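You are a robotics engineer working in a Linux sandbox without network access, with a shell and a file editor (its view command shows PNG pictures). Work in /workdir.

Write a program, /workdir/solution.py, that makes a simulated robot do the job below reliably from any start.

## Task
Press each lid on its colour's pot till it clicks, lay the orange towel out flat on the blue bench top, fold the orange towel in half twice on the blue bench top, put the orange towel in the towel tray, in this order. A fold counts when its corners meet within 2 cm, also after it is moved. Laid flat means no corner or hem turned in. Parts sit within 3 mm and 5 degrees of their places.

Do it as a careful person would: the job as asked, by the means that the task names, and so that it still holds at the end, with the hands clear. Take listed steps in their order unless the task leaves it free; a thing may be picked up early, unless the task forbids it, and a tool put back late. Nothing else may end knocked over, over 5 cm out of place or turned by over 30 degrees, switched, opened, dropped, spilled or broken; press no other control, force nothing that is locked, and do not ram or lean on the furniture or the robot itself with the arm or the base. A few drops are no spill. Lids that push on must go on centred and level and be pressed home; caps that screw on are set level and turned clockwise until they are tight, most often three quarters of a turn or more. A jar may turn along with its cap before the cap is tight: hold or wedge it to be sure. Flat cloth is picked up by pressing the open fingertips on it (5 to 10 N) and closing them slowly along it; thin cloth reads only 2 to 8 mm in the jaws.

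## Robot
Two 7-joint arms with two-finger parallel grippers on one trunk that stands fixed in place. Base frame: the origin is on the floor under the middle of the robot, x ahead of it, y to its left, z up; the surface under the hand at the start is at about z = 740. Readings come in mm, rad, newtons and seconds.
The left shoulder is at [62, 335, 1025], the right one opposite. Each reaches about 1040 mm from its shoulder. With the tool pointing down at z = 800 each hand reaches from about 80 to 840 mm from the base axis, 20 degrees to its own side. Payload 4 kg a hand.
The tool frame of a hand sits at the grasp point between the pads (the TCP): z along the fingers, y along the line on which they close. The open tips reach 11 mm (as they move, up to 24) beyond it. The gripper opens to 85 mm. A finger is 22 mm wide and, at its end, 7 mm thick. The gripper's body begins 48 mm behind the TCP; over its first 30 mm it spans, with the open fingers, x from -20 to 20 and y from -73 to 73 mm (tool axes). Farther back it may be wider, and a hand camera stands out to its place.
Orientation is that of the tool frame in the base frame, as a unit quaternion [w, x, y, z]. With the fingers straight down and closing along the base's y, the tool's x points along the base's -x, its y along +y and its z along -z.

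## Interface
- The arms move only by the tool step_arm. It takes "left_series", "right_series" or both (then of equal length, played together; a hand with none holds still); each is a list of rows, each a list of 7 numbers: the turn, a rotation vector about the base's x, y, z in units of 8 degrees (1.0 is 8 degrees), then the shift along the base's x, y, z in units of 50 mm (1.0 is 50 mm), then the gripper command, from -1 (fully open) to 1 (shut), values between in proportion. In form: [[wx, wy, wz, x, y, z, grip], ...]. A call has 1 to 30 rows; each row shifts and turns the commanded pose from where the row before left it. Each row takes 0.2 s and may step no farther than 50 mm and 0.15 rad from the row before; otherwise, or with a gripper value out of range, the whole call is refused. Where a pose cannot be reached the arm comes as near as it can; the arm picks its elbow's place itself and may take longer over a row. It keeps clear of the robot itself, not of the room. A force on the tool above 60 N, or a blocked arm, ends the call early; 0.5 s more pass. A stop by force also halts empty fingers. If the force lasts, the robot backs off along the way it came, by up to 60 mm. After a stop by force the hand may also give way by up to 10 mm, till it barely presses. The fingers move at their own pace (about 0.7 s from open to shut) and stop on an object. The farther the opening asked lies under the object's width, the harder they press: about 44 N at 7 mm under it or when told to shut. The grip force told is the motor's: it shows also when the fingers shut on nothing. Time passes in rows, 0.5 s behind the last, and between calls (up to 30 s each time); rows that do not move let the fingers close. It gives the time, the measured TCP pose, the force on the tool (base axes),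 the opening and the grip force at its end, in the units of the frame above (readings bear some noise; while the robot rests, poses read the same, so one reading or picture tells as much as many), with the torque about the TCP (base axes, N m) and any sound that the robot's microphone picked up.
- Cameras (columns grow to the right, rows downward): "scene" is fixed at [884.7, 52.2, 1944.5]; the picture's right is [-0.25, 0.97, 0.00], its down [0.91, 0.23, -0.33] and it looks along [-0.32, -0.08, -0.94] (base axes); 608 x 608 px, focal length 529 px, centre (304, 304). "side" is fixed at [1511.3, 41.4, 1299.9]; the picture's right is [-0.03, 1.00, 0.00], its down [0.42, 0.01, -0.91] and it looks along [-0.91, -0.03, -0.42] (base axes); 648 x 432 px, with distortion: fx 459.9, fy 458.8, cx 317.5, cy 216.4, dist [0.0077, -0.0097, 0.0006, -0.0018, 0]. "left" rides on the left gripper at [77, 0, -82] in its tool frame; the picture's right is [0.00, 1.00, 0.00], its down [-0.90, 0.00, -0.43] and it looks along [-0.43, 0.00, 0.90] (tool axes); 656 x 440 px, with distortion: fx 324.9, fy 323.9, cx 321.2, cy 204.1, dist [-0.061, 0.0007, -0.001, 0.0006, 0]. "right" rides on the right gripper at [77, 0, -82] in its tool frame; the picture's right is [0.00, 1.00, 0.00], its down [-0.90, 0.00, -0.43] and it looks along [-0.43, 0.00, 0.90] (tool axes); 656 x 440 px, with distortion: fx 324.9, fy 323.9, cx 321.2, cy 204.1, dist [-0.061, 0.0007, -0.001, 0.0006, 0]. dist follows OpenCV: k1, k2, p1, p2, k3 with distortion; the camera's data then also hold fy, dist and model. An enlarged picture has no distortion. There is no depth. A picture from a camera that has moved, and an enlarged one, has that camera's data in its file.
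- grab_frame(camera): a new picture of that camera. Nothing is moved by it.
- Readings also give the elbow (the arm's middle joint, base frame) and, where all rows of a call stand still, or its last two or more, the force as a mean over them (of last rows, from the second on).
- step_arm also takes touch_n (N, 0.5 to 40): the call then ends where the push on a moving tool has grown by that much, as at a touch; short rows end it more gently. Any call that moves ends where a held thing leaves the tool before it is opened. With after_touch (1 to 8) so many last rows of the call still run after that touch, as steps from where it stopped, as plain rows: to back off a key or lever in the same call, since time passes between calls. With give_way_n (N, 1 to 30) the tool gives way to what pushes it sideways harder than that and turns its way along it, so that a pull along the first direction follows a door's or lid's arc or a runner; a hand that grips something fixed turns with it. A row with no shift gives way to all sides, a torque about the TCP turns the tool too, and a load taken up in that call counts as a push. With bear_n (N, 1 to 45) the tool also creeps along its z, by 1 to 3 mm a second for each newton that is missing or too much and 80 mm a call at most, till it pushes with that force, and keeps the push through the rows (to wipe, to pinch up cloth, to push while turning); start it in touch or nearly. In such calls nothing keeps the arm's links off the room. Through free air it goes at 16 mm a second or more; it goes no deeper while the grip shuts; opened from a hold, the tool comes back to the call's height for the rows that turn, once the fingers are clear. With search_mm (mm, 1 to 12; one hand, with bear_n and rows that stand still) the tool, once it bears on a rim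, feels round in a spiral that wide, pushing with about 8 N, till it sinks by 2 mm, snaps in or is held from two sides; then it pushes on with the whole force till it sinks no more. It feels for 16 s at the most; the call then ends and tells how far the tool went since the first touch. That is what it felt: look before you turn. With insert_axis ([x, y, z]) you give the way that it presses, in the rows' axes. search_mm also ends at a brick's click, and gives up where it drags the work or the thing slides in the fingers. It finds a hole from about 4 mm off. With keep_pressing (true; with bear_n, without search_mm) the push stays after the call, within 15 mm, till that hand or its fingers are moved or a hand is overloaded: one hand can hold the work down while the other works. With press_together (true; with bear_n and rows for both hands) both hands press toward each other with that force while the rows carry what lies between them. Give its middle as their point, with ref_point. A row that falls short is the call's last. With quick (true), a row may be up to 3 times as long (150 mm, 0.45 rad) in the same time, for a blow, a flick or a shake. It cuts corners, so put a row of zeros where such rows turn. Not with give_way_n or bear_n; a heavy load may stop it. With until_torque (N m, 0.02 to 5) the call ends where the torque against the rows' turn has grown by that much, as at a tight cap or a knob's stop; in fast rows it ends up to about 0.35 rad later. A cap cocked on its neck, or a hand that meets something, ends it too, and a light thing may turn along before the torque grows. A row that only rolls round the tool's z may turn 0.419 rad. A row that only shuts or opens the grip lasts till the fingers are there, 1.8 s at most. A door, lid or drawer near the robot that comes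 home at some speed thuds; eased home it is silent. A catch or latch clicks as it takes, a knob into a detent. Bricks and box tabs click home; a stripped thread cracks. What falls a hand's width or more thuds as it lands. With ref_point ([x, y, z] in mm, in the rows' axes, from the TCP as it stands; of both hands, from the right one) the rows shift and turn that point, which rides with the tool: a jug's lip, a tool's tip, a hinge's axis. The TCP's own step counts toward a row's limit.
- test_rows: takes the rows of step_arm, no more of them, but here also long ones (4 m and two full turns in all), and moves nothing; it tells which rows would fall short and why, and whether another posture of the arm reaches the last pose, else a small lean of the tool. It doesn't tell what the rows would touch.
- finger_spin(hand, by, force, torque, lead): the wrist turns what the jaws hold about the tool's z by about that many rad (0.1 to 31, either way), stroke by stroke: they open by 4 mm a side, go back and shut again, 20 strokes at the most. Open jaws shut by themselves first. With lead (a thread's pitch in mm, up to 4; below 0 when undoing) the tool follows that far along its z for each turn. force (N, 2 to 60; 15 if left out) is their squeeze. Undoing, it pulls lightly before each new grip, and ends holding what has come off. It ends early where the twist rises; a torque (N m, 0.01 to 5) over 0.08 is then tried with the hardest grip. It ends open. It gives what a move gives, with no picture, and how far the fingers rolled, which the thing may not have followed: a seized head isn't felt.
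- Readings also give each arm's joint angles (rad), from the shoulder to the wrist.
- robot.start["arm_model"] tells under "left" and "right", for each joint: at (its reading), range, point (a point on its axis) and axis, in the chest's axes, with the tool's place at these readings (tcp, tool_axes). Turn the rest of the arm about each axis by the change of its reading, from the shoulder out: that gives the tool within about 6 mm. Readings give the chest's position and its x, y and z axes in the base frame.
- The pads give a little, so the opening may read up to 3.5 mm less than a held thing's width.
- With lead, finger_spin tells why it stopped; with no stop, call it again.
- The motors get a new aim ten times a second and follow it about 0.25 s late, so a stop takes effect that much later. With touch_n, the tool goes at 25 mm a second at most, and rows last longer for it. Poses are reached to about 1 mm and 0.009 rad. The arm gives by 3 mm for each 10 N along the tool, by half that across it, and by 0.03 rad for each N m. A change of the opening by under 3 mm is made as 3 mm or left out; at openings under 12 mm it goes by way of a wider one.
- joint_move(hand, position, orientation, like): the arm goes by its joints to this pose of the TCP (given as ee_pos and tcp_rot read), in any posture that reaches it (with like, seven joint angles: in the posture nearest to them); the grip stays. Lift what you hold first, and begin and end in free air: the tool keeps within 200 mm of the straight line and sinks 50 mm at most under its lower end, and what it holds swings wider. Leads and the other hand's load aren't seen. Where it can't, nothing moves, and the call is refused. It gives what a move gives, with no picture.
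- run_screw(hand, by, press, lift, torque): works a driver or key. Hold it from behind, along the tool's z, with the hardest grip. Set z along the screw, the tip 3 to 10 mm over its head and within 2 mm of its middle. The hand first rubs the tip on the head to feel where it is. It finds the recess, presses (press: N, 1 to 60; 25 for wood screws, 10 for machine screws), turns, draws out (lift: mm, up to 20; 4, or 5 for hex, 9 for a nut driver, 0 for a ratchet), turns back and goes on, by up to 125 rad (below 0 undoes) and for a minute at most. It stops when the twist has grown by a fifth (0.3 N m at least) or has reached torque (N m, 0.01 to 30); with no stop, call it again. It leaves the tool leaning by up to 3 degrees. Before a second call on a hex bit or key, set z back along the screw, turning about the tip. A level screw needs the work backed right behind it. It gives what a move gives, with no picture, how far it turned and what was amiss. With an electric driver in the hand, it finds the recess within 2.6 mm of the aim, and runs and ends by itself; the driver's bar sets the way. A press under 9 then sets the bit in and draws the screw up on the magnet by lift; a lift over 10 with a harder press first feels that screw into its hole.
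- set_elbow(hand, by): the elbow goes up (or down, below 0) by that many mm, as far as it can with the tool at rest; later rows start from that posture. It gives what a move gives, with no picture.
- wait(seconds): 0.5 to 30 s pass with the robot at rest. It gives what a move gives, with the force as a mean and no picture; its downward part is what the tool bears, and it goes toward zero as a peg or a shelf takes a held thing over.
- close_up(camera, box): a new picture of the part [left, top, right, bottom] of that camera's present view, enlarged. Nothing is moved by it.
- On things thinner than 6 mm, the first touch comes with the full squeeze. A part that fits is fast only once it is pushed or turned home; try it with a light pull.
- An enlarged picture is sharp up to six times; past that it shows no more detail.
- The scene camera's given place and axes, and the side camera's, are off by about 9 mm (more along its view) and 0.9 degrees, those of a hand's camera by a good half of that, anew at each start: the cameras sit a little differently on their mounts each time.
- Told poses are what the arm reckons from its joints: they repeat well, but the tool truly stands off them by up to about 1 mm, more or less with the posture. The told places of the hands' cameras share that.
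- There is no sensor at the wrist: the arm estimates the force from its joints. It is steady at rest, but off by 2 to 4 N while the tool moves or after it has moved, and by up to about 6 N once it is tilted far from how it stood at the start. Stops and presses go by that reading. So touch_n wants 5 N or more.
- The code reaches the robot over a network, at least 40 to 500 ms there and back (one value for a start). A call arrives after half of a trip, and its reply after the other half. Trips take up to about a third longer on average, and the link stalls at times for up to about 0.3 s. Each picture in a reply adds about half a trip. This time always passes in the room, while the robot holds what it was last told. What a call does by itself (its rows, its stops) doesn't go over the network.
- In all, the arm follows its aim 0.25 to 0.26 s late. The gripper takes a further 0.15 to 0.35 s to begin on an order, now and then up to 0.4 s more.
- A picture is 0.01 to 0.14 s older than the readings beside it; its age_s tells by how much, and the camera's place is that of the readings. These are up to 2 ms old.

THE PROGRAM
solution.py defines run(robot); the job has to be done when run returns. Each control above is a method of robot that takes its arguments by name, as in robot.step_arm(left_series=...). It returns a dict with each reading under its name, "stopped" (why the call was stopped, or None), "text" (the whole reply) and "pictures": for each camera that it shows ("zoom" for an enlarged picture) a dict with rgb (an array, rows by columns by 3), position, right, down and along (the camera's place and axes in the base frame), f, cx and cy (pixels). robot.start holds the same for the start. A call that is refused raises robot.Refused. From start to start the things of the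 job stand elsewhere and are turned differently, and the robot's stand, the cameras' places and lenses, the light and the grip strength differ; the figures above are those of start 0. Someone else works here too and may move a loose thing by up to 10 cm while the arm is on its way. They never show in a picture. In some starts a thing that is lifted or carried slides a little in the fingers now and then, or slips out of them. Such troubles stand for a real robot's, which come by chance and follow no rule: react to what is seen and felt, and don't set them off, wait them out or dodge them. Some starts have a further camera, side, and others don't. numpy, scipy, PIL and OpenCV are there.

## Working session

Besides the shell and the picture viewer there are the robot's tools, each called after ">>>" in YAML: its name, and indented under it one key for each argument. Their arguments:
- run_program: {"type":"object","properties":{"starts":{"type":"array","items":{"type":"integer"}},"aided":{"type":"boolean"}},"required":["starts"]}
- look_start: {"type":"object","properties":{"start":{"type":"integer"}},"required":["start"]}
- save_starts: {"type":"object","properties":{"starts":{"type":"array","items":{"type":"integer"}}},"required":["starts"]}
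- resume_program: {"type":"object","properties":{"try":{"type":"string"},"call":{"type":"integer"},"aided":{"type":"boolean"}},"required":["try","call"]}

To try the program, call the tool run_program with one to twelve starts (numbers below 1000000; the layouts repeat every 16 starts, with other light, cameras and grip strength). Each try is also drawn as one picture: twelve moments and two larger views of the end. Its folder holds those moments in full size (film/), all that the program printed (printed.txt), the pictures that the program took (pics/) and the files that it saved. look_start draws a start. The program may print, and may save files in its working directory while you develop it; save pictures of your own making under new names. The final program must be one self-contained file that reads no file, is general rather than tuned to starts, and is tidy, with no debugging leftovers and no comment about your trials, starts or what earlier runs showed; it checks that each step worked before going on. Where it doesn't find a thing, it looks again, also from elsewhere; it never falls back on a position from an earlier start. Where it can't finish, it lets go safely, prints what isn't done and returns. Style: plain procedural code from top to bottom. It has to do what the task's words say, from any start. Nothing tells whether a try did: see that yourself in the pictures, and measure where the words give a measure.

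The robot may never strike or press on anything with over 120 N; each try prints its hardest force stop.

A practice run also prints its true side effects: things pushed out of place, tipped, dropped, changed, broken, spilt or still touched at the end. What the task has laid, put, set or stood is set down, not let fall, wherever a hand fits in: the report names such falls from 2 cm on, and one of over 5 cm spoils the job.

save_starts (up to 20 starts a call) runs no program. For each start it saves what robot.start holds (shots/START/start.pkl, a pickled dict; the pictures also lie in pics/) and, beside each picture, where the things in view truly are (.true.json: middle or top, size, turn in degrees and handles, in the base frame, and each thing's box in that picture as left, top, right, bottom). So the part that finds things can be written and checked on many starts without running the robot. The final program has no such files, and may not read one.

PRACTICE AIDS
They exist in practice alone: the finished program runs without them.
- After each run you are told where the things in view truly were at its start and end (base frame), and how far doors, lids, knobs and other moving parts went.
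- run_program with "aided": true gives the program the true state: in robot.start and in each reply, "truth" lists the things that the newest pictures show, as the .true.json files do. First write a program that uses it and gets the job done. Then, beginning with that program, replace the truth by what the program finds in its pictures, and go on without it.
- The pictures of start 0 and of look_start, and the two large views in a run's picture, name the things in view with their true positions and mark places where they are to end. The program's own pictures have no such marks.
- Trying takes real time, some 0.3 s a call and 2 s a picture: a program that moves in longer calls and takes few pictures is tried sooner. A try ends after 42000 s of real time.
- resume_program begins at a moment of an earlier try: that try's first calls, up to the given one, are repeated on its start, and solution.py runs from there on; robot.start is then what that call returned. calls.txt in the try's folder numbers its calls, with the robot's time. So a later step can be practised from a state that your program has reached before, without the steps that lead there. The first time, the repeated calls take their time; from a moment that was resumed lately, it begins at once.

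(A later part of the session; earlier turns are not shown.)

View /workdir/v/a.png

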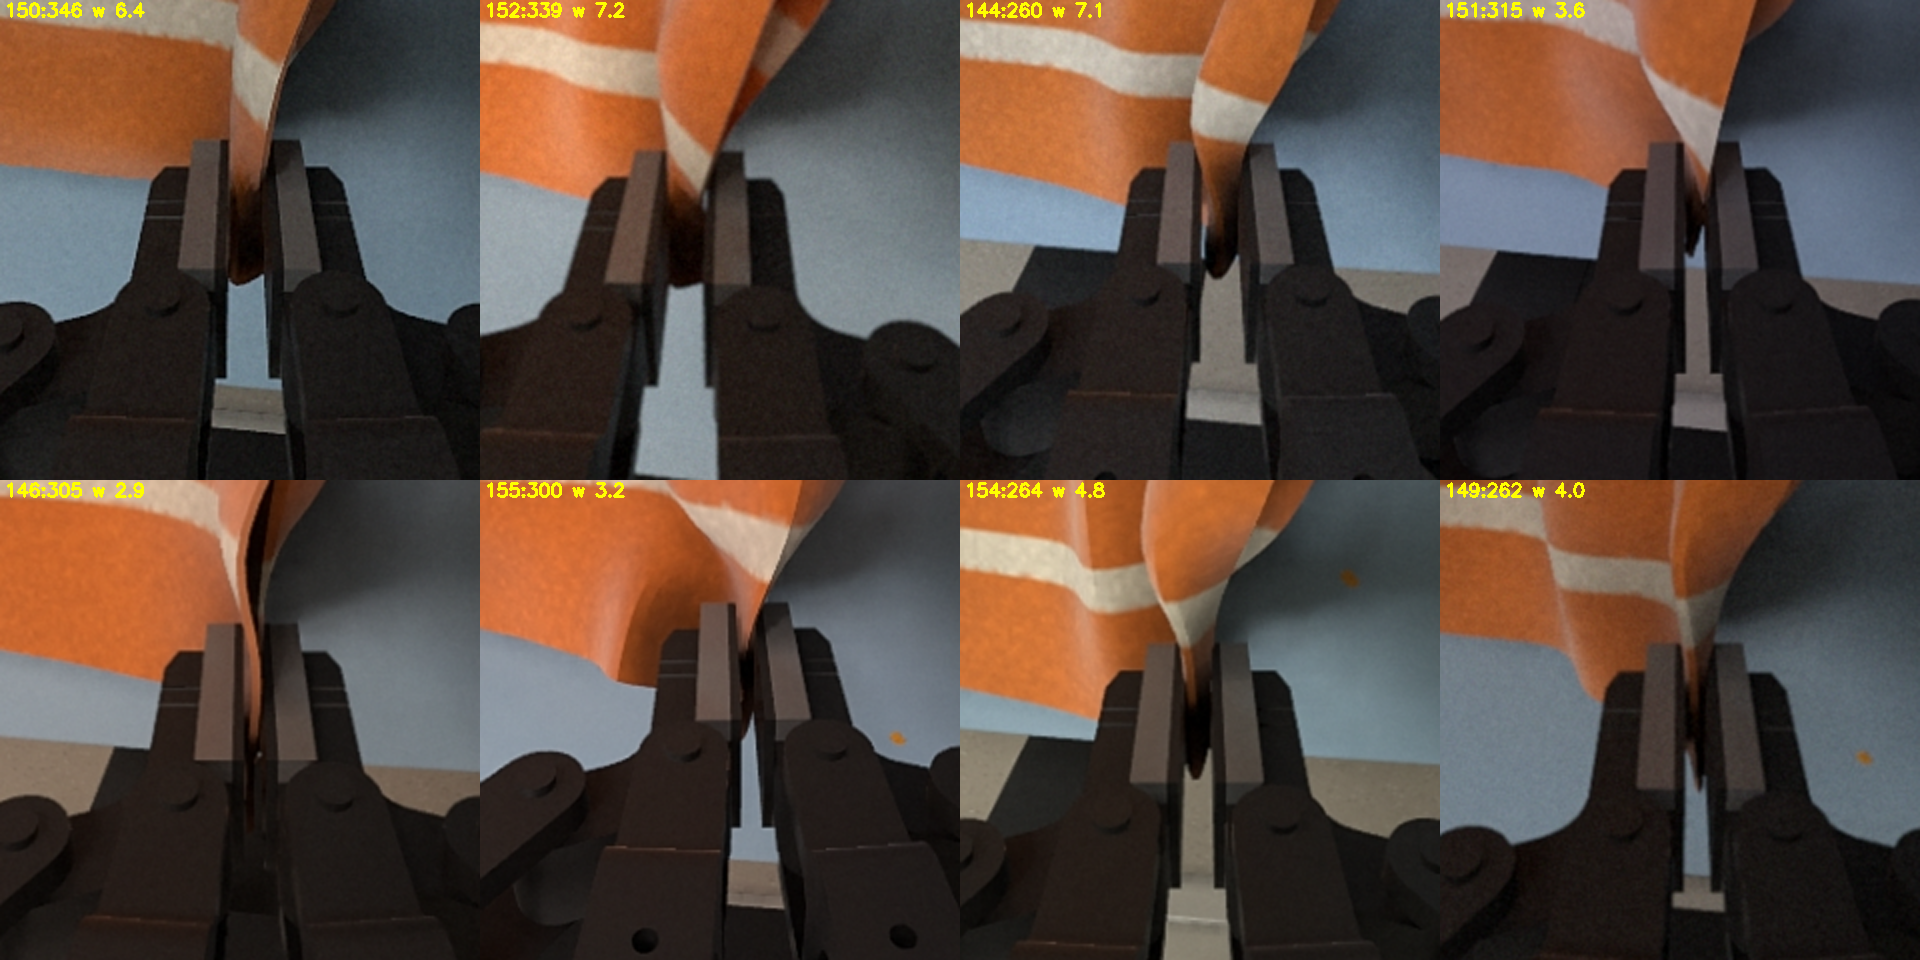

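```bash
cd /workdir && cat dev/depthstat.py | head -30; python3 dev/depthstat.py '0[789]*' '10*' 2>&1 | sort -k3 | cut -c1-170 | tail -80; cat dev/exp38.py | head -60
```

```text
import sys,glob,re,numpy as np
sys.path.insert(0,'/workdir/dev')
from fold2stat import calls,f
for g in sys.argv[1:]:
 for run in sorted(glob.glob('/workdir/runs/'+g)):
    C=calls(run)
    for i,c in enumerate(C):
        if any(n.startswith('edge is') for n in c['notes']):
            o=c['tw']; R=np.argsort(o[:,1])[:2]; R=R[np.argsort(o[R,0])]
            e=np.array([float(x) for x in re.findall(r'-?\d+\.?\d*',[n for n in c['notes'] if n.startswith('edge is')][0])])
            down=C[i+2]; shut=C[i+3]; lay=None
            for d in C[i+3:i+16]:
                m=[n for n in d['notes'] if n.startswith('layers right')]
                if m: lay=m[0]; break
            p,w=d['P']['r']; ps,ws=shut['P']['r']; pd,wd=down['P']['r']
            print(run[-12:],c['n'],'edge err T,B',np.round(e[1]-o[R,1]),'x in',np.round(e[0]-o[R,0]),'z',o[R,2],'pin depth down',np.round(pd[1]+wd/2-o[R,1]),'shut',np.round(ps[1]+ws/2-o[R,1]),'ws',ws,lay,'T',f(d['tw'][R[0]]-p),'B',f(d['tw'][R[1]]-p))
108_start146 297 edge err T,B [ -1. -10.] x in [13.  7.] z [ 6. 21.] pin depth down [38. 29.] shut [39. 30.] ws 7.6 layers right 2.9 0.0 T (-12   2 -24) B (-10   0   6)
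097_start139 411 edge err T,B [ -2. -14.] x in [7. 4.] z [ 4. 22.] pin depth down [38. 26.] shut [40. 28.] ws 7.2 layers right 3.2 0.0 T ( -4   1 -15) B ( -6  -0   5)
097_start140 259 edge err T,B [ 0. -2.] x in [12.  9.] z [4. 1.] pin depth down [40. 38.] shut [41. 39.] ws 4.1 layers right 3.5 0.0 T (-11   1 -14) B ( -8   2 -23)
108_start155 292 edge err T,B [ 0. -6.] x in [14.  6.] z [1. 1.] pin depth down [39. 32.] shut [39. 32.] ws 5.2 layers right 3.2 0.0 T (-12   1 -22) B ( -0   1 -18)
108_start149 253 edge err T,B [ 1. -1.] x in [14.  8.] z [3. 1.] pin depth down [40. 38.] shut [39. 37.] ws 4.5 layers right 4.0 0.0 T (-13   2 -20) B ( -8   3 -26)
090_start113 11 edge err T,B [ 1. -2.] x in [13. 10.] z [2. 1.] pin depth down [34. 31.] shut [34. 31.] ws 3.9 layers right 2.7 0.0 T (-11   1 -19) B ( -7   1 -21)
088_start113 11 edge err T,B [ 1. -2.] x in [13. 10.] z [2. 1.] pin depth down [37. 34.] shut [36. 33.] ws 3.3 layers right 2.7 0.0 T (-11   2 -20) B ( -7   2 -24)
089_start113 11 edge err T,B [ 1. -2.] x in [13. 10.] z [2. 1.] pin depth down [42. 39.] shut [41. 38.] ws 6.9 layers right 3.9 0.0 T (-12   0 -18) B ( -8   1 -26)
097_start134 410 edge err T,B [ 1. -2.] x in [15. 11.] z [4. 1.] pin depth down [42. 39.] shut [42. 39.] ws 4.0 layers right 3.2 0.28 T (-12   0 -16) B ( -8   1 -26)
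108_start152 330 edge err T,B [-0.  1.] x in [15.  8.] z [8. 1.] pin depth down [38. 39.] shut [41. 42.] ws 7.9 layers right 7.2 0.0 T ( -9  -3  -8) B ( -4   1 -24)
097_start138 331 edge err T,B [-0.  2.] x in [12.  8.] z [1. 2.] pin depth down [40. 42.] shut [42. 44.] ws 8.8 layers right 8.3 0.0 T (-10  -0 -23) B ( -9  -1 -20)
108_start153 245 edge err T,B [-0.  2.] x in [12. 10.] z [2. 1.] pin depth down [38. 40.] shut [39. 41.] ws 6.7 layers right 4.3 0.0 T (-10   1 -20) B ( -8   1 -24)
097_start143 313 edge err T,B [-0. -0.] x in [14. 10.] z [7. 1.] pin depth down [41. 41.] shut [40. 40.] ws 7.6 layers right 3.6 0.25 T (-16   1 -11) B (-10   2 -22)
097_start133 250 edge err T,B [-0. -1.] x in [15. 10.] z [3. 1.] pin depth down [40. 39.] shut [41. 40.] ws 6.1 layers right 4.6 0.0 T (-14   0 -20) B ( -8   2 -25)
097_start141 397 edge err T,B [-0. -8.] x in [11. 11.] z [1. 1.] pin depth down [41. 33.] shut [39. 31.] ws 3.9 layers right 3.7 0.0 T (-11   1 -16) B (-10   2 -25)
097_start136 258 edge err T,B [-1.  0.] x in [14.  8.] z [4. 1.] pin depth down [40. 41.] shut [40. 41.] ws 6.5 layers right 4.9 0.0 T (-13   1 -20) B ( -6   1 -26)
097_start138 313 edge err T,B [-1.  1.] x in [12.  9.] z [2. 1.] pin depth down [39. 41.] shut [40. 42.] ws 8.1 layers right 6.0 0.41 T (-10  -0 -20) B ( -6  -0 -26)
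108_start154 255 edge err T,B [-1.  2.] x in [13. 11.] z [2. 1.] pin depth down [38. 41.] shut [38. 41.] ws 6.5 layers right 4.8 0.0 T (-12   1 -20) B ( -9   1 -25)
097_start143 298 edge err T,B [-2.  2.] x in [12.  6.] z [4. 1.] pin depth down [38. 42.] shut [41. 45.] ws 11.5 layers right 11.5 1.0 T ( -7  -4  -6) B (-11 -27 -55)
108_start150 338 edge err T,B [-2. -0.] x in [14. 12.] z [5. 4.] pin depth down [36. 38.] shut [38. 40.] ws 8.8 layers right 6.4 0.0 T ( -9  -3  -9) B (-10   0 -24)
107_start140 11 edge err T,B [-2. -1.] x in [12.  9.] z [2. 1.] pin depth down [37. 38.] shut [37. 38.] ws 6.1 layers right 4.9 0.0 T (-10   0 -20) B ( -4   1 -26)
105_start140 11 edge err T,B [-2. -1.] x in [12.  9.] z [2. 1.] pin depth down [39. 40.] shut [38. 39.] ws 5.2 layers right 4.9 0.0 T (-13   1 -19) B ( -6   1 -25)
104_start140 11 edge err T,B [-2. -1.] x in [12.  9.] z [2. 1.] pin depth down [39. 40.] shut [38. 39.] ws 6.1 layers right 4.9 0.0 T (-12   1 -20) B ( -6   2 -27)
098_start140 11 edge err T,B [-2. -1.] x in [12.  9.] z [2. 1.] pin depth down [39. 40.] shut [39. 40.] ws 6.4 layers right 4.9 0.0 T (-13   1 -20) B ( -6   1 -27)
106_start140 11 edge err T,B [-2. -1.] x in [12.  9.] z [2. 1.] pin depth down [40. 41.] shut [38. 39.] ws 4.9 layers right 4.9 0.0 T (-10   1 -18) B ( -3   2 -23)
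097_start140 396 edge err T,B [-2. -1.] x in [12.  9.] z [2. 1.] pin depth down [40. 41.] shut [39. 40.] ws 4.9 layers right 4.9 0.0 T (-12   1 -18) B ( -5   2 -23)
097_start137 255 edge err T,B [-2. -1.] x in [13.  9.] z [2. 1.] pin depth down [38. 39.] shut [34. 35.] ws 10.4 layers right 3.2 0.0 T (-10   1 -20) B ( -7   2 -21)
108_start144 251 edge err T,B [-2. -2.] x in [13.  9.] z [4. 1.] pin depth down [37. 37.] shut [39. 39.] ws 8.1 layers right 7.1 0.0 T (-11  -0 -15) B ( -9   0 -22)
108_start151 307 edge err T,B [-3. -0.] x in [11.  8.] z [2. 1.] pin depth down [35. 38.] shut [35. 38.] ws 4.3 layers right 3.6 0.0 T (  2   1  -8) B ( -6   2 -23)
097_start140 244 edge err T,B [-3. -1.] x in [12.  7.] z [2. 1.] pin depth down [38. 40.] shut [40. 42.] ws 9.9 layers right 8.4 0.75 T ( -9  -3 -13) B ( -4   0 -27)
097_start136 465 edge err T,B [-4. -1.] x in [16.  7.] z [2. 1.] pin depth down [36. 39.] shut [36. 39.] ws 3.2 layers right 3.2 0.0 T ( -4  -2   7) B ( -4   1 -24)
097_start142 367 edge err T,B [1. 1.] x in [16. 10.] z [3. 1.] pin depth down [42. 42.] shut [42. 42.] ws 7.7 layers right 4.9 0.0 T (-12   1 -19) B ( -7   3 -25)
097_start135 273 edge err T,B [1. 3.] x in [16. 12.] z [6. 1.] pin depth down [43. 45.] shut [41. 43.] ws 4.7 layers right 4.0 0.0 T (-13   1 -17) B ( -5   2 -22)
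108_start145 288 edge err T,B [2. 2.] x in [12. 11.] z [2. 1.] pin depth down [41. 42.] shut [41. 42.] ws 7.8 layers right 5.3 0.0 T (-12   1 -19) B (-10   1 -25)
103_start140 11 edge err T,B [293. 294.] x in [13. 10.] z [2. 1.] pin depth down [310. 311.] shut [262. 263.] ws 7.2 layers right 4.3 0.0 T (-14 -251 -54) B (-11 -252 -55
import os
def lz(h,target=None,half=60):
    if target is None: c=(321,204+324*np.tan(np.arctan2(77-12,82+tip_reach(aim[h][6])-4)-np.radians(25.5)))
    else: c=np.clip(to_pixels(snap(h),target)[0],[half*1.5,half],[655-half*1.5,439-half])
    state['robot'].close_up(camera=h,box=[int(c[0]-half*1.5),int(c[1]-half),int(c[0]+half*1.5),int(c[1]+half)])
def cl(tag,h,idx,o,line,inward):
    f=fingertips(h); q=own()
    note('G',h,tag,'tip',round((f[:2]-o)@inward,1),round(f[2]-740,1),'bottom,top',[(round((q[i][:2]-o)@line),round((q[i][:2]-o)@inward),round(q[i][2]-740)) for i in idx],'peak',truth('orange towel')['top_z']-740,'w',thickness(h),'g',float(reading(h,'grasp_force')),'Fz',float(reading(h,'ft_force')[2]))
def trial(h,idx,line,depth,pile=2,force=10,margin=14):
    q=own(); o=q[idx][:,:2]; inward=-SIDE[h]*left_of(line)
    o=min(o@inward)*inward+np.mean(o@line)*line; edge=o+margin*line
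    mid=bearing(h,edge)+180; yaw=mid+wrap(angle_of(line)-mid)
    track=sweep_poses(h,edge,inward,depth,yaw,pile)
    hover({h:track[0]}); touch_down({h:track[0]},12)
    n=len(track); cuts=[0,n-1]
    for a,b in zip(cuts,cuts[1:]):
        dz=aim[h][2]-track[a][2]
        move(*([{'rows':4}] if a==0 else []),*[{h:shifted(p,[0,0,dz])} for p in track[a+1:b+1]],bear_n=force); cl(f'w{round(track[b][6])}',h,idx,o,line,inward); lz(h)
    ease_up({h:(edge,None,inward)}); move({h:shifted(aim[h],[0,0,20])},step=10); cl('lifted',h,idx,o,line,inward); lz(h)
    move({h:shifted(aim[h],[0,0,BENCH+7-fingertips(h)[2]])},step=10)
    leave_holds({h:(-inward,SINKING[:4])}); cl('open',h,idx,o,line,inward)
    move({h:shifted(aim[h],[0,0,40])},step=12); cl('released',h,idx,o,line,inward); lz(h,[*(o+15*inward),745],45)
    move({h:shifted(aim[h],[*((36-depth)*inward*.7),0])}); press_ridge(h,-inward); cl('pressed',h,idx,o,line,inward); lz(h,[*(o+15*inward),745],45)
    move({h:shifted(aim[h],[0,0,80])}); park(h)
V={92:[(42,),(47,)],93:[(47,),(53,)],94:[(53,),(61,)],95:[(61,),(38,)]}
def run(robot):
    n=int(os.path.basename(os.getcwd()).split('_')[0])
    globals()['report']=lambda tag:None
    dev_start(robot,True); state['half width']=240
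    for h,v in zip(('right','left'),V[n]):
        park(OTHER[h]); q=own(); idx=list(np.argsort(-SIDE[h]*q[:,1])[:2]); idx=sorted(idx,key=lambda i:i not in BOTTOM[state['n']])
        a=q[np.argsort(q[:,1])]; line=-left_of(unit((a[2:].mean(0)-a[:2].mean(0))[:2]))
        note('TRIAL',h,v); trial(h,idx,line,*v)
BOTTOM={113:(0,1),115:(2,3),122:(2,3),120:(2,3),112:(0,1),114:(0,1),124:(0,1),125:(0,1)}
```

```bash
cd /workdir && grep -h -E "## (TRIAL|G )" runs/08[5-9]_start113/trace.txt runs/09[0-5]_start113/trace.txt | cut -c1-170
```

```text
## TRIAL right (32, ((-20, 2.5), (40, 2.5)), 8, 7)
## G right down tip 7.5 2.1 bottom,top [(2, 2, 1), (-2, 0, 3)] peak 13.0 w 48.9 g 0.9 Fz 8.3 T -0.05
## G right half tip 20.2 2.5 bottom,top [(2, 11, 1), (-2, 11, 4)] peak 16.0 w 20.1 g 1.3 Fz 6.7 T -0.08
## G right shut tip 33.9 2.4 bottom,top [(2, 34, 3), (-2, 33, 4)] peak 17.0 w 4.5 g 3.4 Fz 6.7 T -0.31
## G right lifted tip 34.4 34.0 bottom,top [(0, 34, 35), (-2, 33, 36)] peak 49.0 w 3.6 g 29.8 Fz 0.3 T -0.36
## G right released tip 14.9 51.5 bottom,top [(-4, 11, 3), (-8, 11, 5)] peak 16.0 w 40.5 g 0.2 Fz -0.3 T -0.28
## TRIAL left (32, ((-20, 1.2), (40, 1.2)), 14, 7)
## G left down tip 9.1 1.4 bottom,top [(2, 2, 1), (-2, 1, 2)] peak 16.0 w 49.5 g 3.2 Fz 15.3 T 0.03
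## G left half tip 19.8 1.2 bottom,top [(5, 11, 1), (1, 11, 2)] peak 15.0 w 20.7 g 1.4 Fz 13.9 T 0.18
## G left shut tip 32.7 2.2 bottom,top [(4, 31, 0), (-1, 32, 2)] peak 17.0 w 3.6 g 3.2 Fz 13.4 T 0.18
## G left lifted tip 33.7 31.5 bottom,top [(1, 7, 1), (-4, 33, 32)] peak 46.0 w 2.4 g 29.8 Fz -0.7 T -0.07
## G left released tip 14.4 48.4 bottom,top [(-2, 0, 1), (-4, 19, 5)] peak 19.0 w 40.5 g 0.0 Fz -1.6 T 0.03
## TRIAL right (32, ((-20, 1.2), (40, 1.2)), 14, 7)
## G right down tip 9.4 1.7 bottom,top [(2, 3, 1), (-2, 1, 2)] peak 13.0 w 49.5 g 3.0 Fz 14.7 T -0.29
## G right half tip 21.5 2.1 bottom,top [(4, 13, 1), (2, 12, 6)] peak 16.0 w 20.4 g 1.2 Fz 13.5 T -0.33
## G right shut tip 32.1 2.1 bottom,top [(4, 32, 1), (0, 31, 4)] peak 17.0 w 2.4 g 29.6 Fz 13.4 T -0.24
## G right lifted tip 31.3 29.7 bottom,top [(0, 13, 9), (-2, 31, 32)] peak 45.0 w 2.4 g 29.6 Fz -0.3 T -0.3
## G right released tip 12.6 47.5 bottom,top [(-2, 5, 4), (-4, 19, 2)] peak 17.0 w 39.6 g 0.1 Fz 1.0 T -0.23
## TRIAL left (32, ((-20, 2.5), (40, 2.5)), 8, 7)
## G left down tip 9.0 1.7 bottom,top [(2, 2, 1), (-1, 1, 2)] peak 17.0 w 48.9 g 0.2 Fz 7.9 T 0.22
## G left half tip 20.3 2.4 bottom,top [(4, 11, 1), (3, 12, 2)] peak 18.0 w 19.5 g 1.5 Fz 5.0 T 0.3
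## G left shut tip 33.1 1.8 bottom,top [(5, 32, 0), (4, 33, 1)] peak 17.0 w 2.7 g 12.9 Fz 8.5 T -0.01
## G left lifted tip 33.5 33.5 bottom,top [(1, 12, 1), (4, 33, 33)] peak 46.0 w 2.4 g 29.7 Fz -0.2 T -0.1
## G left released tip 14.3 50.7 bottom,top [(2, 9, 1), (2, 18, 3)] peak 17.0 w 40.5 g 0.0 Fz -1.5 T 0.23
## TRIAL right (34,)
## G right w25 tip 22.0 1.1 bottom,top [(2, 10, 1), (0, 10, 6)] peak 15.0 w 25.2 g 1.6 Fz 10.0
## G right w12 tip 27.2 1.4 bottom,top [(2, 21, 1), (0, 21, 6)] peak 20.0 w 12.3 g 0.1 Fz 9.4
## G right w4 tip 32.3 1.6 bottom,top [(4, 32, 1), (0, 31, 5)] peak 21.0 w 3.6 g 5.6 Fz 11.7
## G right w0 tip 33.6 2.1 bottom,top [(4, 33, 1), (0, 33, 5)] peak 22.0 w 3.6 g 5.6 Fz 9.4
## G right lifted tip 33.7 31.2 bottom,top [(8, 46, 22), (-2, 33, 33)] peak 46.0 w 2.7 g 29.5 Fz -0.2
## G right open tip 14.4 8.7 bottom,top [(6, 32, 4), (-6, 12, 1)] peak 16.0 w 40.5 g 0.1 Fz 0.6
## G right released tip 14.3 48.2 bottom,top [(6, 32, 4), (-6, 12, 1)] peak 16.0 w 40.5 g 0.0 Fz 0.2
## G right pressed tip 0.6 48.3 bottom,top [(6, 32, 4), (-6, 6, 1)] peak 14.0 w 40.5 g 0.0 Fz 0.0
## TRIAL left (42,)
## G left w25 tip 28.6 0.4 bottom,top [(4, 18, 2), (-1, 17, 6)] peak 17.0 w 25.2 g 1.9 Fz 8.7
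## G left w12 tip 36.1 1.0 bottom,top [(4, 30, 1), (-1, 30, 7)] peak 18.0 w 12.9 g 2.1 Fz 10.4
## G left w4 tip 40.6 1.5 bottom,top [(4, 38, 1), (-2, 38, 5)] peak 19.0 w 5.7 g 6.0 Fz 11.7
## G left w0 tip 41.0 1.5 bottom,top [(4, 39, 1), (-2, 39, 5)] peak 19.0 w 5.7 g 5.7 Fz 9.7
## G left lifted tip 41.5 31.2 bottom,top [(3, 41, 30), (-3, 40, 34)] peak 48.0 w 3.9 g 29.9 Fz -2.0
## G left open tip 22.4 8.8 bottom,top [(-1, 17, 1), (-5, 18, 5)] peak 18.0 w 39.9 g 0.0 Fz -1.6
## G left released tip 22.1 48.2 bottom,top [(-1, 17, 1), (-5, 18, 5)] peak 18.0 w 39.9 g 0.1 Fz -1.1
## G left pressed tip 8.7 47.9 bottom,top [(-4, 11, 1), (-7, 11, 2)] peak 13.0 w 39.9 g 0.0 Fz 0.4
## TRIAL right (42,)
## G right w0 tip 41.1 1.8 bottom,top [(2, 38, 1), (0, 38, 6)] peak 19.0 w 6.3 g 9.9 Fz 9.8
## G right lifted tip 41.2 31.5 bottom,top [(2, 40, 30), (-2, 39, 35)] peak 48.0 w 4.5 g 20.4 Fz 0.1
## G right open tip 22.2 8.0 bottom,top [(-2, 17, 1), (-6, 16, 4)] peak 15.0 w 39.9 g 0.0 Fz 1.4
## G right released tip 21.8 48.5 bottom,top [(-2, 17, 1), (-6, 16, 4)] peak 15.0 w 39.9 g 0.0 Fz 0.3
## G right pressed tip 3.5 48.6 bottom,top [(-2, 12, 1), (-6, 11, 2)] peak 13.0 w 39.9 g 0.1 Fz -0.7
## TRIAL left (47,)
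## G left w0 tip 46.7 1.4 bottom,top [(4, 43, 2), (1, 41, 15)] peak 28.0 w 8.4 g 21.9 Fz 10.3
## G left lifted tip 47.2 31.8 bottom,top [(3, 43, 28), (-1, 42, 46)] peak 58.0 w 7.5 g 20.1 Fz -1.1
## G left open tip 27.8 8.0 bottom,top [(1, 26, 1), (-4, 21, 2)] peak 16.0 w 39.9 g 0.1 Fz -0.7
## G left released tip 28.4 47.7 bottom,top [(1, 26, 1), (-3, 18, 2)] peak 17.0 w 39.9 g 0.1 Fz 0.4
## G left pressed tip 6.4 47.8 bottom,top [(-3, 21, 1), (-3, 6, 1)] peak 15.0 w 39.9 g 0.1 Fz -1.4
## TRIAL right (47,)
## G right w0 tip 46.4 1.8 bottom,top [(4, 42, 2), (0, 42, 4)] peak 20.0 w 10.5 g 28.7 Fz 8.0
## G right lifted tip 46.3 32.0 bottom,top [(0, 14, 1), (0, 42, 34)] peak 50.0 w 10.5 g 27.5 Fz 0.4
## G right open tip 27.5 8.8 bottom,top [(0, 5, 1), (-2, 21, 6)] peak 20.0 w 39.9 g 0.0 Fz 0.1
## G right released tip 27.0 48.7 bottom,top [(0, 5, 1), (-2, 21, 6)] peak 20.0 w 39.9 g 0.0 Fz -0.8
## G right pressed tip 5.9 48.3 bottom,top [(0, 5, 1), (-2, 17, 4)] peak 19.0 w 39.9 g 0.0 Fz -0.6
## TRIAL left (53,)
## G left w0 tip 52.5 1.5 bottom,top [(3, 52, 3), (-4, 50, 12)] peak 27.0 w 3.6 g 29.7 Fz 8.5
## G left lifted tip 52.0 30.9 bottom,top [(2, 51, 33), (-5, 50, 41)] peak 56.0 w 3.3 g 30.0 Fz -0.8
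## G left open tip 33.4 9.0 bottom,top [(-2, 31, 1), (-9, 29, 1)] peak 18.0 w 40.8 g 0.1 Fz 0.2
## G left released tip 33.6 48.8 bottom,top [(-2, 29, 1), (-9, 27, 1)] peak 18.0 w 40.8 g 0.1 Fz -0.2
## G left pressed tip 7.2 49.2 bottom,top [(3, 25, 1), (-9, 23, 1)] peak 18.0 w 40.8 g 0.0 Fz -0.8
## TRIAL right (53,)
## G right w0 tip 51.8 1.8 bottom,top [(2, 48, 2), (2, 48, 5)] peak 27.0 w 8.1 g 21.2 Fz 10.1
## G right lifted tip 52.2 32.7 bottom,top [(2, 51, 31), (0, 50, 36)] peak 58.0 w 7.2 g 17.9 Fz 0.3
## G right open tip 32.8 8.0 bottom,top [(-6, 22, 1), (-6, 14, 1)] peak 14.0 w 39.6 g 0.1 Fz 0.3
## G right released tip 33.0 47.6 bottom,top [(-6, 22, 1), (-6, 14, 1)] peak 14.0 w 39.6 g 0.0 Fz -0.7
## G right pressed tip 7.0 48.8 bottom,top [(-6, 17, 1), (-6, 8, 1)] peak 12.0 w 39.6 g 0.1 Fz 0.0
## TRIAL left (61,)
## G left w0 tip 60.5 1.3 bottom,top [(6, 59, 3), (2, 58, 4)] peak 33.0 w 4.8 g 29.6 Fz 10.6
## G left lifted tip 60.6 30.9 bottom,top [(5, 60, 32), (1, 59, 34)] peak 62.0 w 4.8 g 30.1 Fz -1.0
## G left open tip 41.6 8.4 bottom,top [(-2, 21, 1), (-6, 21, 3)] peak 27.0 w 40.5 g 0.1 Fz 0.5
## G left released tip 41.5 49.0 bottom,top [(-2, 19, 1), (-10, 17, 1)] peak 23.0 w 40.5 g 0.0 Fz -0.5
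## G left pressed tip 9.0 49.4 bottom,top [(-6, 9, 1), (-10, 4, 1)] peak 13.0 w 40.5 g 0.0 Fz -0.6
## TRIAL right (61,)
## G right w0 tip 60.9 1.9 bottom,top [(4, 60, 6), (2, 59, 7)] peak 33.0 w 3.9 g 29.8 Fz 10.1
## G right lifted tip 61.1 32.0 bottom,top [(4, 60, 37), (2, 59, 38)] peak 63.0 w 3.6 g 29.4 Fz 0.8
## G right open tip 41.8 8.0 bottom,top [(-8, 32, 1), (-4, 23, 2)] peak 24.0 w 39.9 g 0.1 Fz 0.6
## G right released tip 41.5 48.2 bottom,top [(-8, 32, 1), (-8, 21, 3)] peak 23.0 w 39.9 g 0.0 Fz 0.6
## G right pressed tip 10.4 48.8 bottom,top [(-8, 37, 1), (-6, 5, 1)] peak 15.0 w 39.9 g 0.3 Fz 0.4
## TRIAL left (38,)
## G left w0 tip 37.0 1.4 bottom,top [(6, 35, 4), (-1, 34, 4)] peak 20.0 w 7.2 g 16.1 Fz 11.3
## G left lifted tip 38.6 31.3 bottom,top [(5, 38, 34), (-3, 37, 34)] peak 50.0 w 3.6 g 29.4 Fz -0.7
## G left open tip 19.2 8.2 bottom,top [(1, 12, 5), (-5, 10, 6)] peak 16.0 w 40.5 g 0.1 Fz -0.1
## G left released tip 18.8 48.0 bottom,top [(1, 12, 5), (-5, 10, 6)] peak 16.0 w 40.5 g 0.0 Fz -1.4
## G left pressed tip 3.0 48.5 bottom,top [(0, 9, 2), (-5, 7, 2)] peak 16.0 w 40.5 g 0.0 Fz -0.5
```

```bash
cd /workdir && ls && wc -l src/*.py && cat src/70_fold.py
```

```text
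build.py
dev
pics
runs
shots
solution.py
src
src_028
src_037
src_038
src_052
src_056
src_064
src_067
src_079
src_080
src_095
src_097
src_old1
start0
v
  228 src/10_motion.py
   79 src/20_seeing.py
  274 src/30_lids.py
  110 src/35_bench.py
  186 src/40_towelsight.py
  280 src/50_handling.py
  238 src/60_spread.py
  260 src/70_fold.py
   24 src/90_run.py
 1679 total


# ---------------------------------------------------------------- folding it and putting it away

FOLDED_ONCE = np.array([TOWEL_WIDTH, TOWEL_LENGTH / 2])
FOLDED_TWICE = np.array([TOWEL_LENGTH / 2, TOWEL_WIDTH / 2])
GRIP_MARGIN = 20.0                   # between a hold on a crease and the towel's edge
EDGE_DEPTH = 39.0                    # how far in from its side the folded towel is held
TOWEL_TIME = 2500.0                  # seconds after which no fresh attempt at the towel is begun

# Ways to leave a hold, as steps outward, upward and in the opening: tipping its ridge over, or letting it sink.
TIPPING = ((5, 0, 10), (10, 1, 20), (15, 2, 30), (22, 5, 30), (29, 9, 30), (34, 16, 30), (36, 32, 30), (36, 60, 30))
SINKING = ((4, 0, 10), (9, 0, 20), (14, 0, 30), (19, 0, 40), (19, 4, 40), (19, 12, 40), (19, 24, 40), (19, 40, 40))

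# The way of the holds in the second fold, with a look between its stretches: to the left, height, lag of the left hand.
FOLD_PATH = (((-148, 264, 11), (-24, 238, 11), (20, 216, 11), (62, 172, 11)), ((94, 134, 11), (92, 126, 10), (56, 82, 6)),
             ((26, 42, 2), (-6, 9, 0)))

# The way of the hold into the tray: its place along and across the tray, its height, and how the towel then lies turned.
TRAY_PATH = ((-76, -90, 62, 50), (-68, -30, 40, 42), (-45, 45, 24, 28), (10, 72, 16, 10), (78, 72, 13, -3))


def neatly_folded(shape, sizes, slack=0):
    """Whether the layers lie on each other so well that they cover hardly more than one of them does."""
    excess = shape["sizes"] - sizes
    return max(-excess.min() - 20, excess.max() - 5, *(shape["ends"] - 15), *(shape["gaps"] - 14), 4 * shape["stray"] - 16) < slack


def leave_holds(ways):
    """Lets go with each hand by its steps, in its outward direction."""
    tracks = [[leant_out(hand, shifted(aim[hand], [*(way * outward), rise], opening)) for way, rise, opening in steps]
              for hand, (outward, steps) in ways.items()]
    move(*[dict(zip(ways, poses)) for poses in zip(*tracks)])
    report('released')  #dev


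def take_middle(plan, shape):
    """Pinches the flat towel at both ends of its middle line; tells whether it has them.

    The stripe near that line serves as a mark, which each hand finds again from close by.
    """
    along, line = shape["along"], left_of(shape["along"])
    ends = {hand: shape["centre"] + SIDE[hand] * line * (TOWEL_WIDTH / 2 - GRIP_MARGIN) for hand in HANDS}
    to_stripe = np.mean([on_stripe(plan, end, along) - end for end in ends.values()], axis=0)

    def grips():
        return {hand: (end, -along, -SIDE[hand] * line) for hand, end in ends.items()}

    hover(pressing_poses(grips(), PINCH_OPENING))
    seen = {hand: plan_of(snap(hand)) for hand in HANDS}
    if not all(undisturbed(plan, close_plan) for close_plan in seen.values()):
        return False
    note('middle', np.round(to_stripe, 1), [np.round(on_stripe(seen[hand], end + to_stripe, along) - to_stripe - end, 1) for hand, end in ends.items()])  #dev
    ends = {hand: on_stripe(seen[hand], end + to_stripe, along) - to_stripe for hand, end in ends.items()}
    return pinch(grips(), 8)


def fold_across(plan):
    """Folds the flat towel hem to hem, with the crease away from the robot; gives its plan."""
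    for _ in range(3):
        shape = shape_of(plan)
        if not lies_flat(shape):
            break
        if take_middle(plan, shape):
            toward_left_arm = np.clip(-20 - state["middle"], 0, max(0, state["half width"] - 167))
            crease, span = strip_place(max(232, 560 - state["near"]), toward_left_arm), held_line()[1]
            path = laying_path(crease, heading(0), TOWEL_LENGTH / 2 - 8)
            hoist(path[0][0], path[0][1] + 18, span, 90)
            carry(both_holding(*path[0], span), {"rows": 3}, step=20)
            carry(*[both_holding(*station, span) for station in path[1:]], step=18)
            leave_holds(dict.fromkeys(HANDS, (heading(0), TIPPING)))
            return overview(430, crease - [100, 0])
        plan = overview()
    raise Lost


def sweep_poses(hand, edge, inward, depth, yaw, pile):
    """Poses that keep a fingertip `depth` in from an edge, on cloth `pile` high, while the other sweeps in on the bench.

    The hand leans along the edge only where its reach demands it, as the lowest layer slips under a slanting fingertip.
    """
    along, widest = left_of(inward), min(depth + 16, OPEN)
    for slant in sorted(range(-40, 41, 2), key=abs):
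        poses = []
        for width in np.linspace(widest, 0, round(widest / 4) + 1):
            tilt = min(6, np.degrees(np.arctan(pile / (width + 7))))
            at = tips_pose(edge + (depth - width / 2) * inward, 0, yaw, width, slant * along + tilt * inward)
            poses.append(shifted(at, [0, 0, 11 * (np.sin(np.radians(abs(slant))) - np.sin(np.radians(length(at[3:5])))) - 2]))
        if all(within_reach(hand, at) for at in (shifted(poses[0], [0, 0, 45]), shifted(poses[-1], [0, 0, EASING]))):
            return poses
    raise Lost


def holds_all_layers(hand, inward):
    """Whether the hand has cloth and has left no layer lying on the bench outside its fingers."""
    outside_fingers = patch(fingertips(hand)[:2], unit(tool_axes(aim[hand])[:2, 0]), range(-2, 13, 2), -inward, range(18, 27, 2))
    seen = share(plan_of(snap(hand)), "orange", outside_fingers)
    note('layers', hand, thickness(hand), round(seen, 2))  #dev
    return has_cloth(hand) and seen < 0.3


def take_edges(plan, edges, line):
    """Takes all layers of the towel at an edge with each hand and lifts them a little; tells whether it has them.

    Loose layers do not follow a pinch from above, so one fingertip pins them and the other sweeps them up against it.
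    """
    empty = list(edges)
    for count in range(3):
        hover({hand: sweep_poses(hand, *edges[hand])[0] for hand in empty})
        seen = {hand: plan_of(snap(hand), BENCH + 3) for hand in empty}
        if plan and not count and not all(undisturbed(plan, close_plan) for close_plan in seen.values()):
            return False
        if "right" in edges and not count:
            note('edge was', np.round(edges['right'][0], 1))  #dev
            edges["right"] = (edge_near(seen["right"], *edges["right"][:2], 20), *edges["right"][1:])
            note('edge is', np.round(edges['right'][0], 1))  #dev
        tracks = {hand: sweep_poses(hand, *edges[hand]) for hand in empty}
        touch_down({hand: tracks[hand][0] for hand in empty}, 12)
        report('down')  #dev
        rows = max(len(tracks[hand]) for hand in empty)
        move({"rows": 4}, *[{hand: shifted(tracks[hand][max(0, len(tracks[hand]) - left)], [0, 0, aim[hand][2] - tracks[hand][0][2]])
                             for hand in empty} for left in range(rows - 1, 0, -1)], bear_n=10)
        report('shut')  #dev
        ease_up({hand: (edges[hand][0], None, -SIDE[hand] * line) for hand in empty})
        move({hand: leant_out(hand, shifted(aim[hand], [0, 0, BENCH + 32 - fingertips(hand)[2]])) for hand in edges}, step=10)
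        report('eased')  #dev
        empty = [hand for hand in edges if not holds_all_layers(hand, edges[hand][1])]
        if not empty:
            return True
        move({hand: shifted(aim[hand], [0, 0, -24]) for hand in edges}, step=10)
        for hand in empty if count < 2 else edges:
            leave_holds({hand: (-edges[hand][1], SINKING)})
            press_ridge(hand, -edges[hand][1])
    return False


def press_ridge(hand, outward):
    """Flattens what is left of a hold on an edge, from where the hand has left it."""
    at = aim[hand]
    report('before press')  #dev
    move({hand: shifted(at, [*(8 * outward), -16])}, {hand: shifted(at, [*(14 * outward), -44]), "step": 6}, {"rows": 2}, step=20)
    report('pressed')  #dev
    move({hand: shifted(at, [*(14 * outward), 0])}, step=20)
    report('after press')  #dev


def turned(vector, angle):
    return vector[0] * heading(angle) + vector[1] * heading(angle + 90)


def side_holds(holds, corner, angle, way, height, lag):
    """Poses that hold the towel's side `way` to the left of where it would lie with its corner at that place and angle.

    The left hand has the stiff first crease, which bends in a wider arc, so it stays lower and lags by an angle.
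    """
    places = {hand: corner + turned([0, way], angle) + turned(hold, angle - lag) for hand, hold in holds.items()}
    heights = {"right": height, "left": height - np.interp(height, (20, 110), (0, 29))}
    return kept_apart(places, lambda hand, lean: holding(hand, places[hand], heights[hand], -SIDE[hand] * heading(angle - lag), lean))


def free_corner(expected, angle):
    """Place and angle of the hems' corner of the lower half, as the right hand sees it past the cloth that it holds."""
    plan = plan_of(snap("right"))
    start, line, scatter = fit_line(np.array([edge_near(plan, expected + way * heading(angle), heading(angle + 90), 70)
                                              for way in (40, 60, 80, 100)]))
    on_side = start + (expected - start) @ line * line
    corner = edge_near(plan, on_side + 20 * left_of(line), line, 40) - 20 * left_of(line)
    note('corner', np.round(corner), round(angle_of(line), 1), round(scatter, 1))  #dev
    return (corner, angle_of(line)) if scatter < 3 and line @ heading(angle) > 0.94 else (expected, angle)


def lay_doubled(holds, start, start_angle):
    """Lays the hanging towel's lower half down to the left, then comes back and puts the held corners on the free ones."""
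    corner, angle = np.array([start[0], state["middle"] - 17]), 0
    way, _, lag = FOLD_PATH[0][0]
    carry(*[side_holds(holds, start + part * (corner + [0, way] - start), (1 - part) * start_angle, 0, 40 + part * 242, part * lag)
            for part in np.linspace(0.2, 1, 5)], {"rows": 3}, step=30)
    report('hanging')  #dev
    for index, stations in enumerate(FOLD_PATH):
        if index:
            corner, angle = free_corner(corner, angle)
        carry(*[side_holds(holds, corner, angle, *station) for station in stations], step=16)
        report('station')  #dev
    leave_holds({"left": (heading(angle), TIPPING)})
    leave_holds({"right": (heading(angle - 90), SINKING)})
    press_ridge("right", heading(angle - 90))
    return corner + turned(FOLDED_TWICE / 2, angle)


def fold_again(plan):
    """Folds the doubled towel side to side, with the crease to the left; gives its plan."""
    for count in range(4):
        shape = shape_of(plan)
        if not neatly_folded(shape, FOLDED_ONCE, 20 if count else 5):
            break
        angle = wrap(angle_of(shape["along"]) + 90, 180)
        line, across = heading(angle), heading(angle + 90)
        hem, crease = (nearest(shape["corners"], shape["centre"] + way * line - 110 * across, 200) for way in (-100, 100))
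        edges = {"right": (hem + 14 * line, across, EDGE_DEPTH, angle + 180, 2),
                 "left": (crease + (GRIP_MARGIN + 6) * across, heading(angle + 188), 22, angle + 98, 2)}
        if take_edges(None if count else plan, edges, line):
            hem = edges["right"][0] - 14 * line
            holds = {hand: turned(fingertips(hand)[:2] - hem, -angle) for hand in HANDS}
            return overview(400, lay_doubled(holds, hem, angle))
        plan = overview(430, shape["centre"])
    raise Lost


def draw_into_tray(angle):
    """Draws the held towel, which lies at that angle, over the bench and the tray's rim; hanging, its layers would part."""
    centre, along, _ = state["tray"]
    tray_angle = angle_of(along)
    start = np.array([*turned(fingertips("left")[:2] - centre, -tray_angle), 30, angle - tray_angle])
    at_wall = np.array([min(-72, start[0] / 2 - 33), -165, 58, 50])
    carry(*[{"left": holding("left", centre + turned(place, tray_angle), height, -heading(tray_angle + turn))}
            for *place, height, turn in ((2 * start + at_wall) / 3, at_wall, *TRAY_PATH)], step=14)
    report('laid')  #dev
    leave_holds({"left": (along, SINKING)})


def put_in_tray(plan):
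    """Takes the folded towel into the tray by the corner where its creases meet, and checks that it lies there as neatly."""
    find_tray([state["tray"][0]] + tray_spots())
    for count in range(4):
        shape = shape_of(plan)
        if not neatly_folded(shape, FOLDED_TWICE, 6 if count else 0):
            break
        along, angle = shape["along"], angle_of(shape["along"])
        edge = nearest(shape["corners"], shape["centre"] + turned(FOLDED_TWICE / 2, angle), 200) - 27 * left_of(along)
        if take_edges(None if count else plan, {"left": (edge, -along, 32, angle + 90, 4)}, along):
            draw_into_tray(angle)
            shape = shape_of(overview(400, state["tray"][0]))
            if neatly_folded(shape, FOLDED_TWICE, 1) and max(outside("tray", corner) for corner in shape["corners"]) < 0:
                return
            break
        plan = overview(400, shape["centre"])
    raise Lost


def see_to_towel():
    """Spreads, folds and puts away the towel, beginning again wherever a step has gone wrong."""
    find_free_strip()
    state["deadline"] = state["reply"]["time"] + TOWEL_TIME
    stacked = False
    while state["reply"]["time"] < state["deadline"]:
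        plan = spread_towel(stacked)
        note('STAGE flat')  #dev
        try:
            plan = fold_across(plan)
            note('STAGE fold1')  #dev
            plan = fold_again(plan)
            note('STAGE fold2')  #dev
            put_in_tray(plan)
            note('STAGE tray')  #dev
            return
        except Lost:
            note('LOST', __import__('traceback').format_exc().split('File')[-2:])  #dev
            put_down()
            stacked = True
    raise Trouble("the towel did not come out neatly folded")
```

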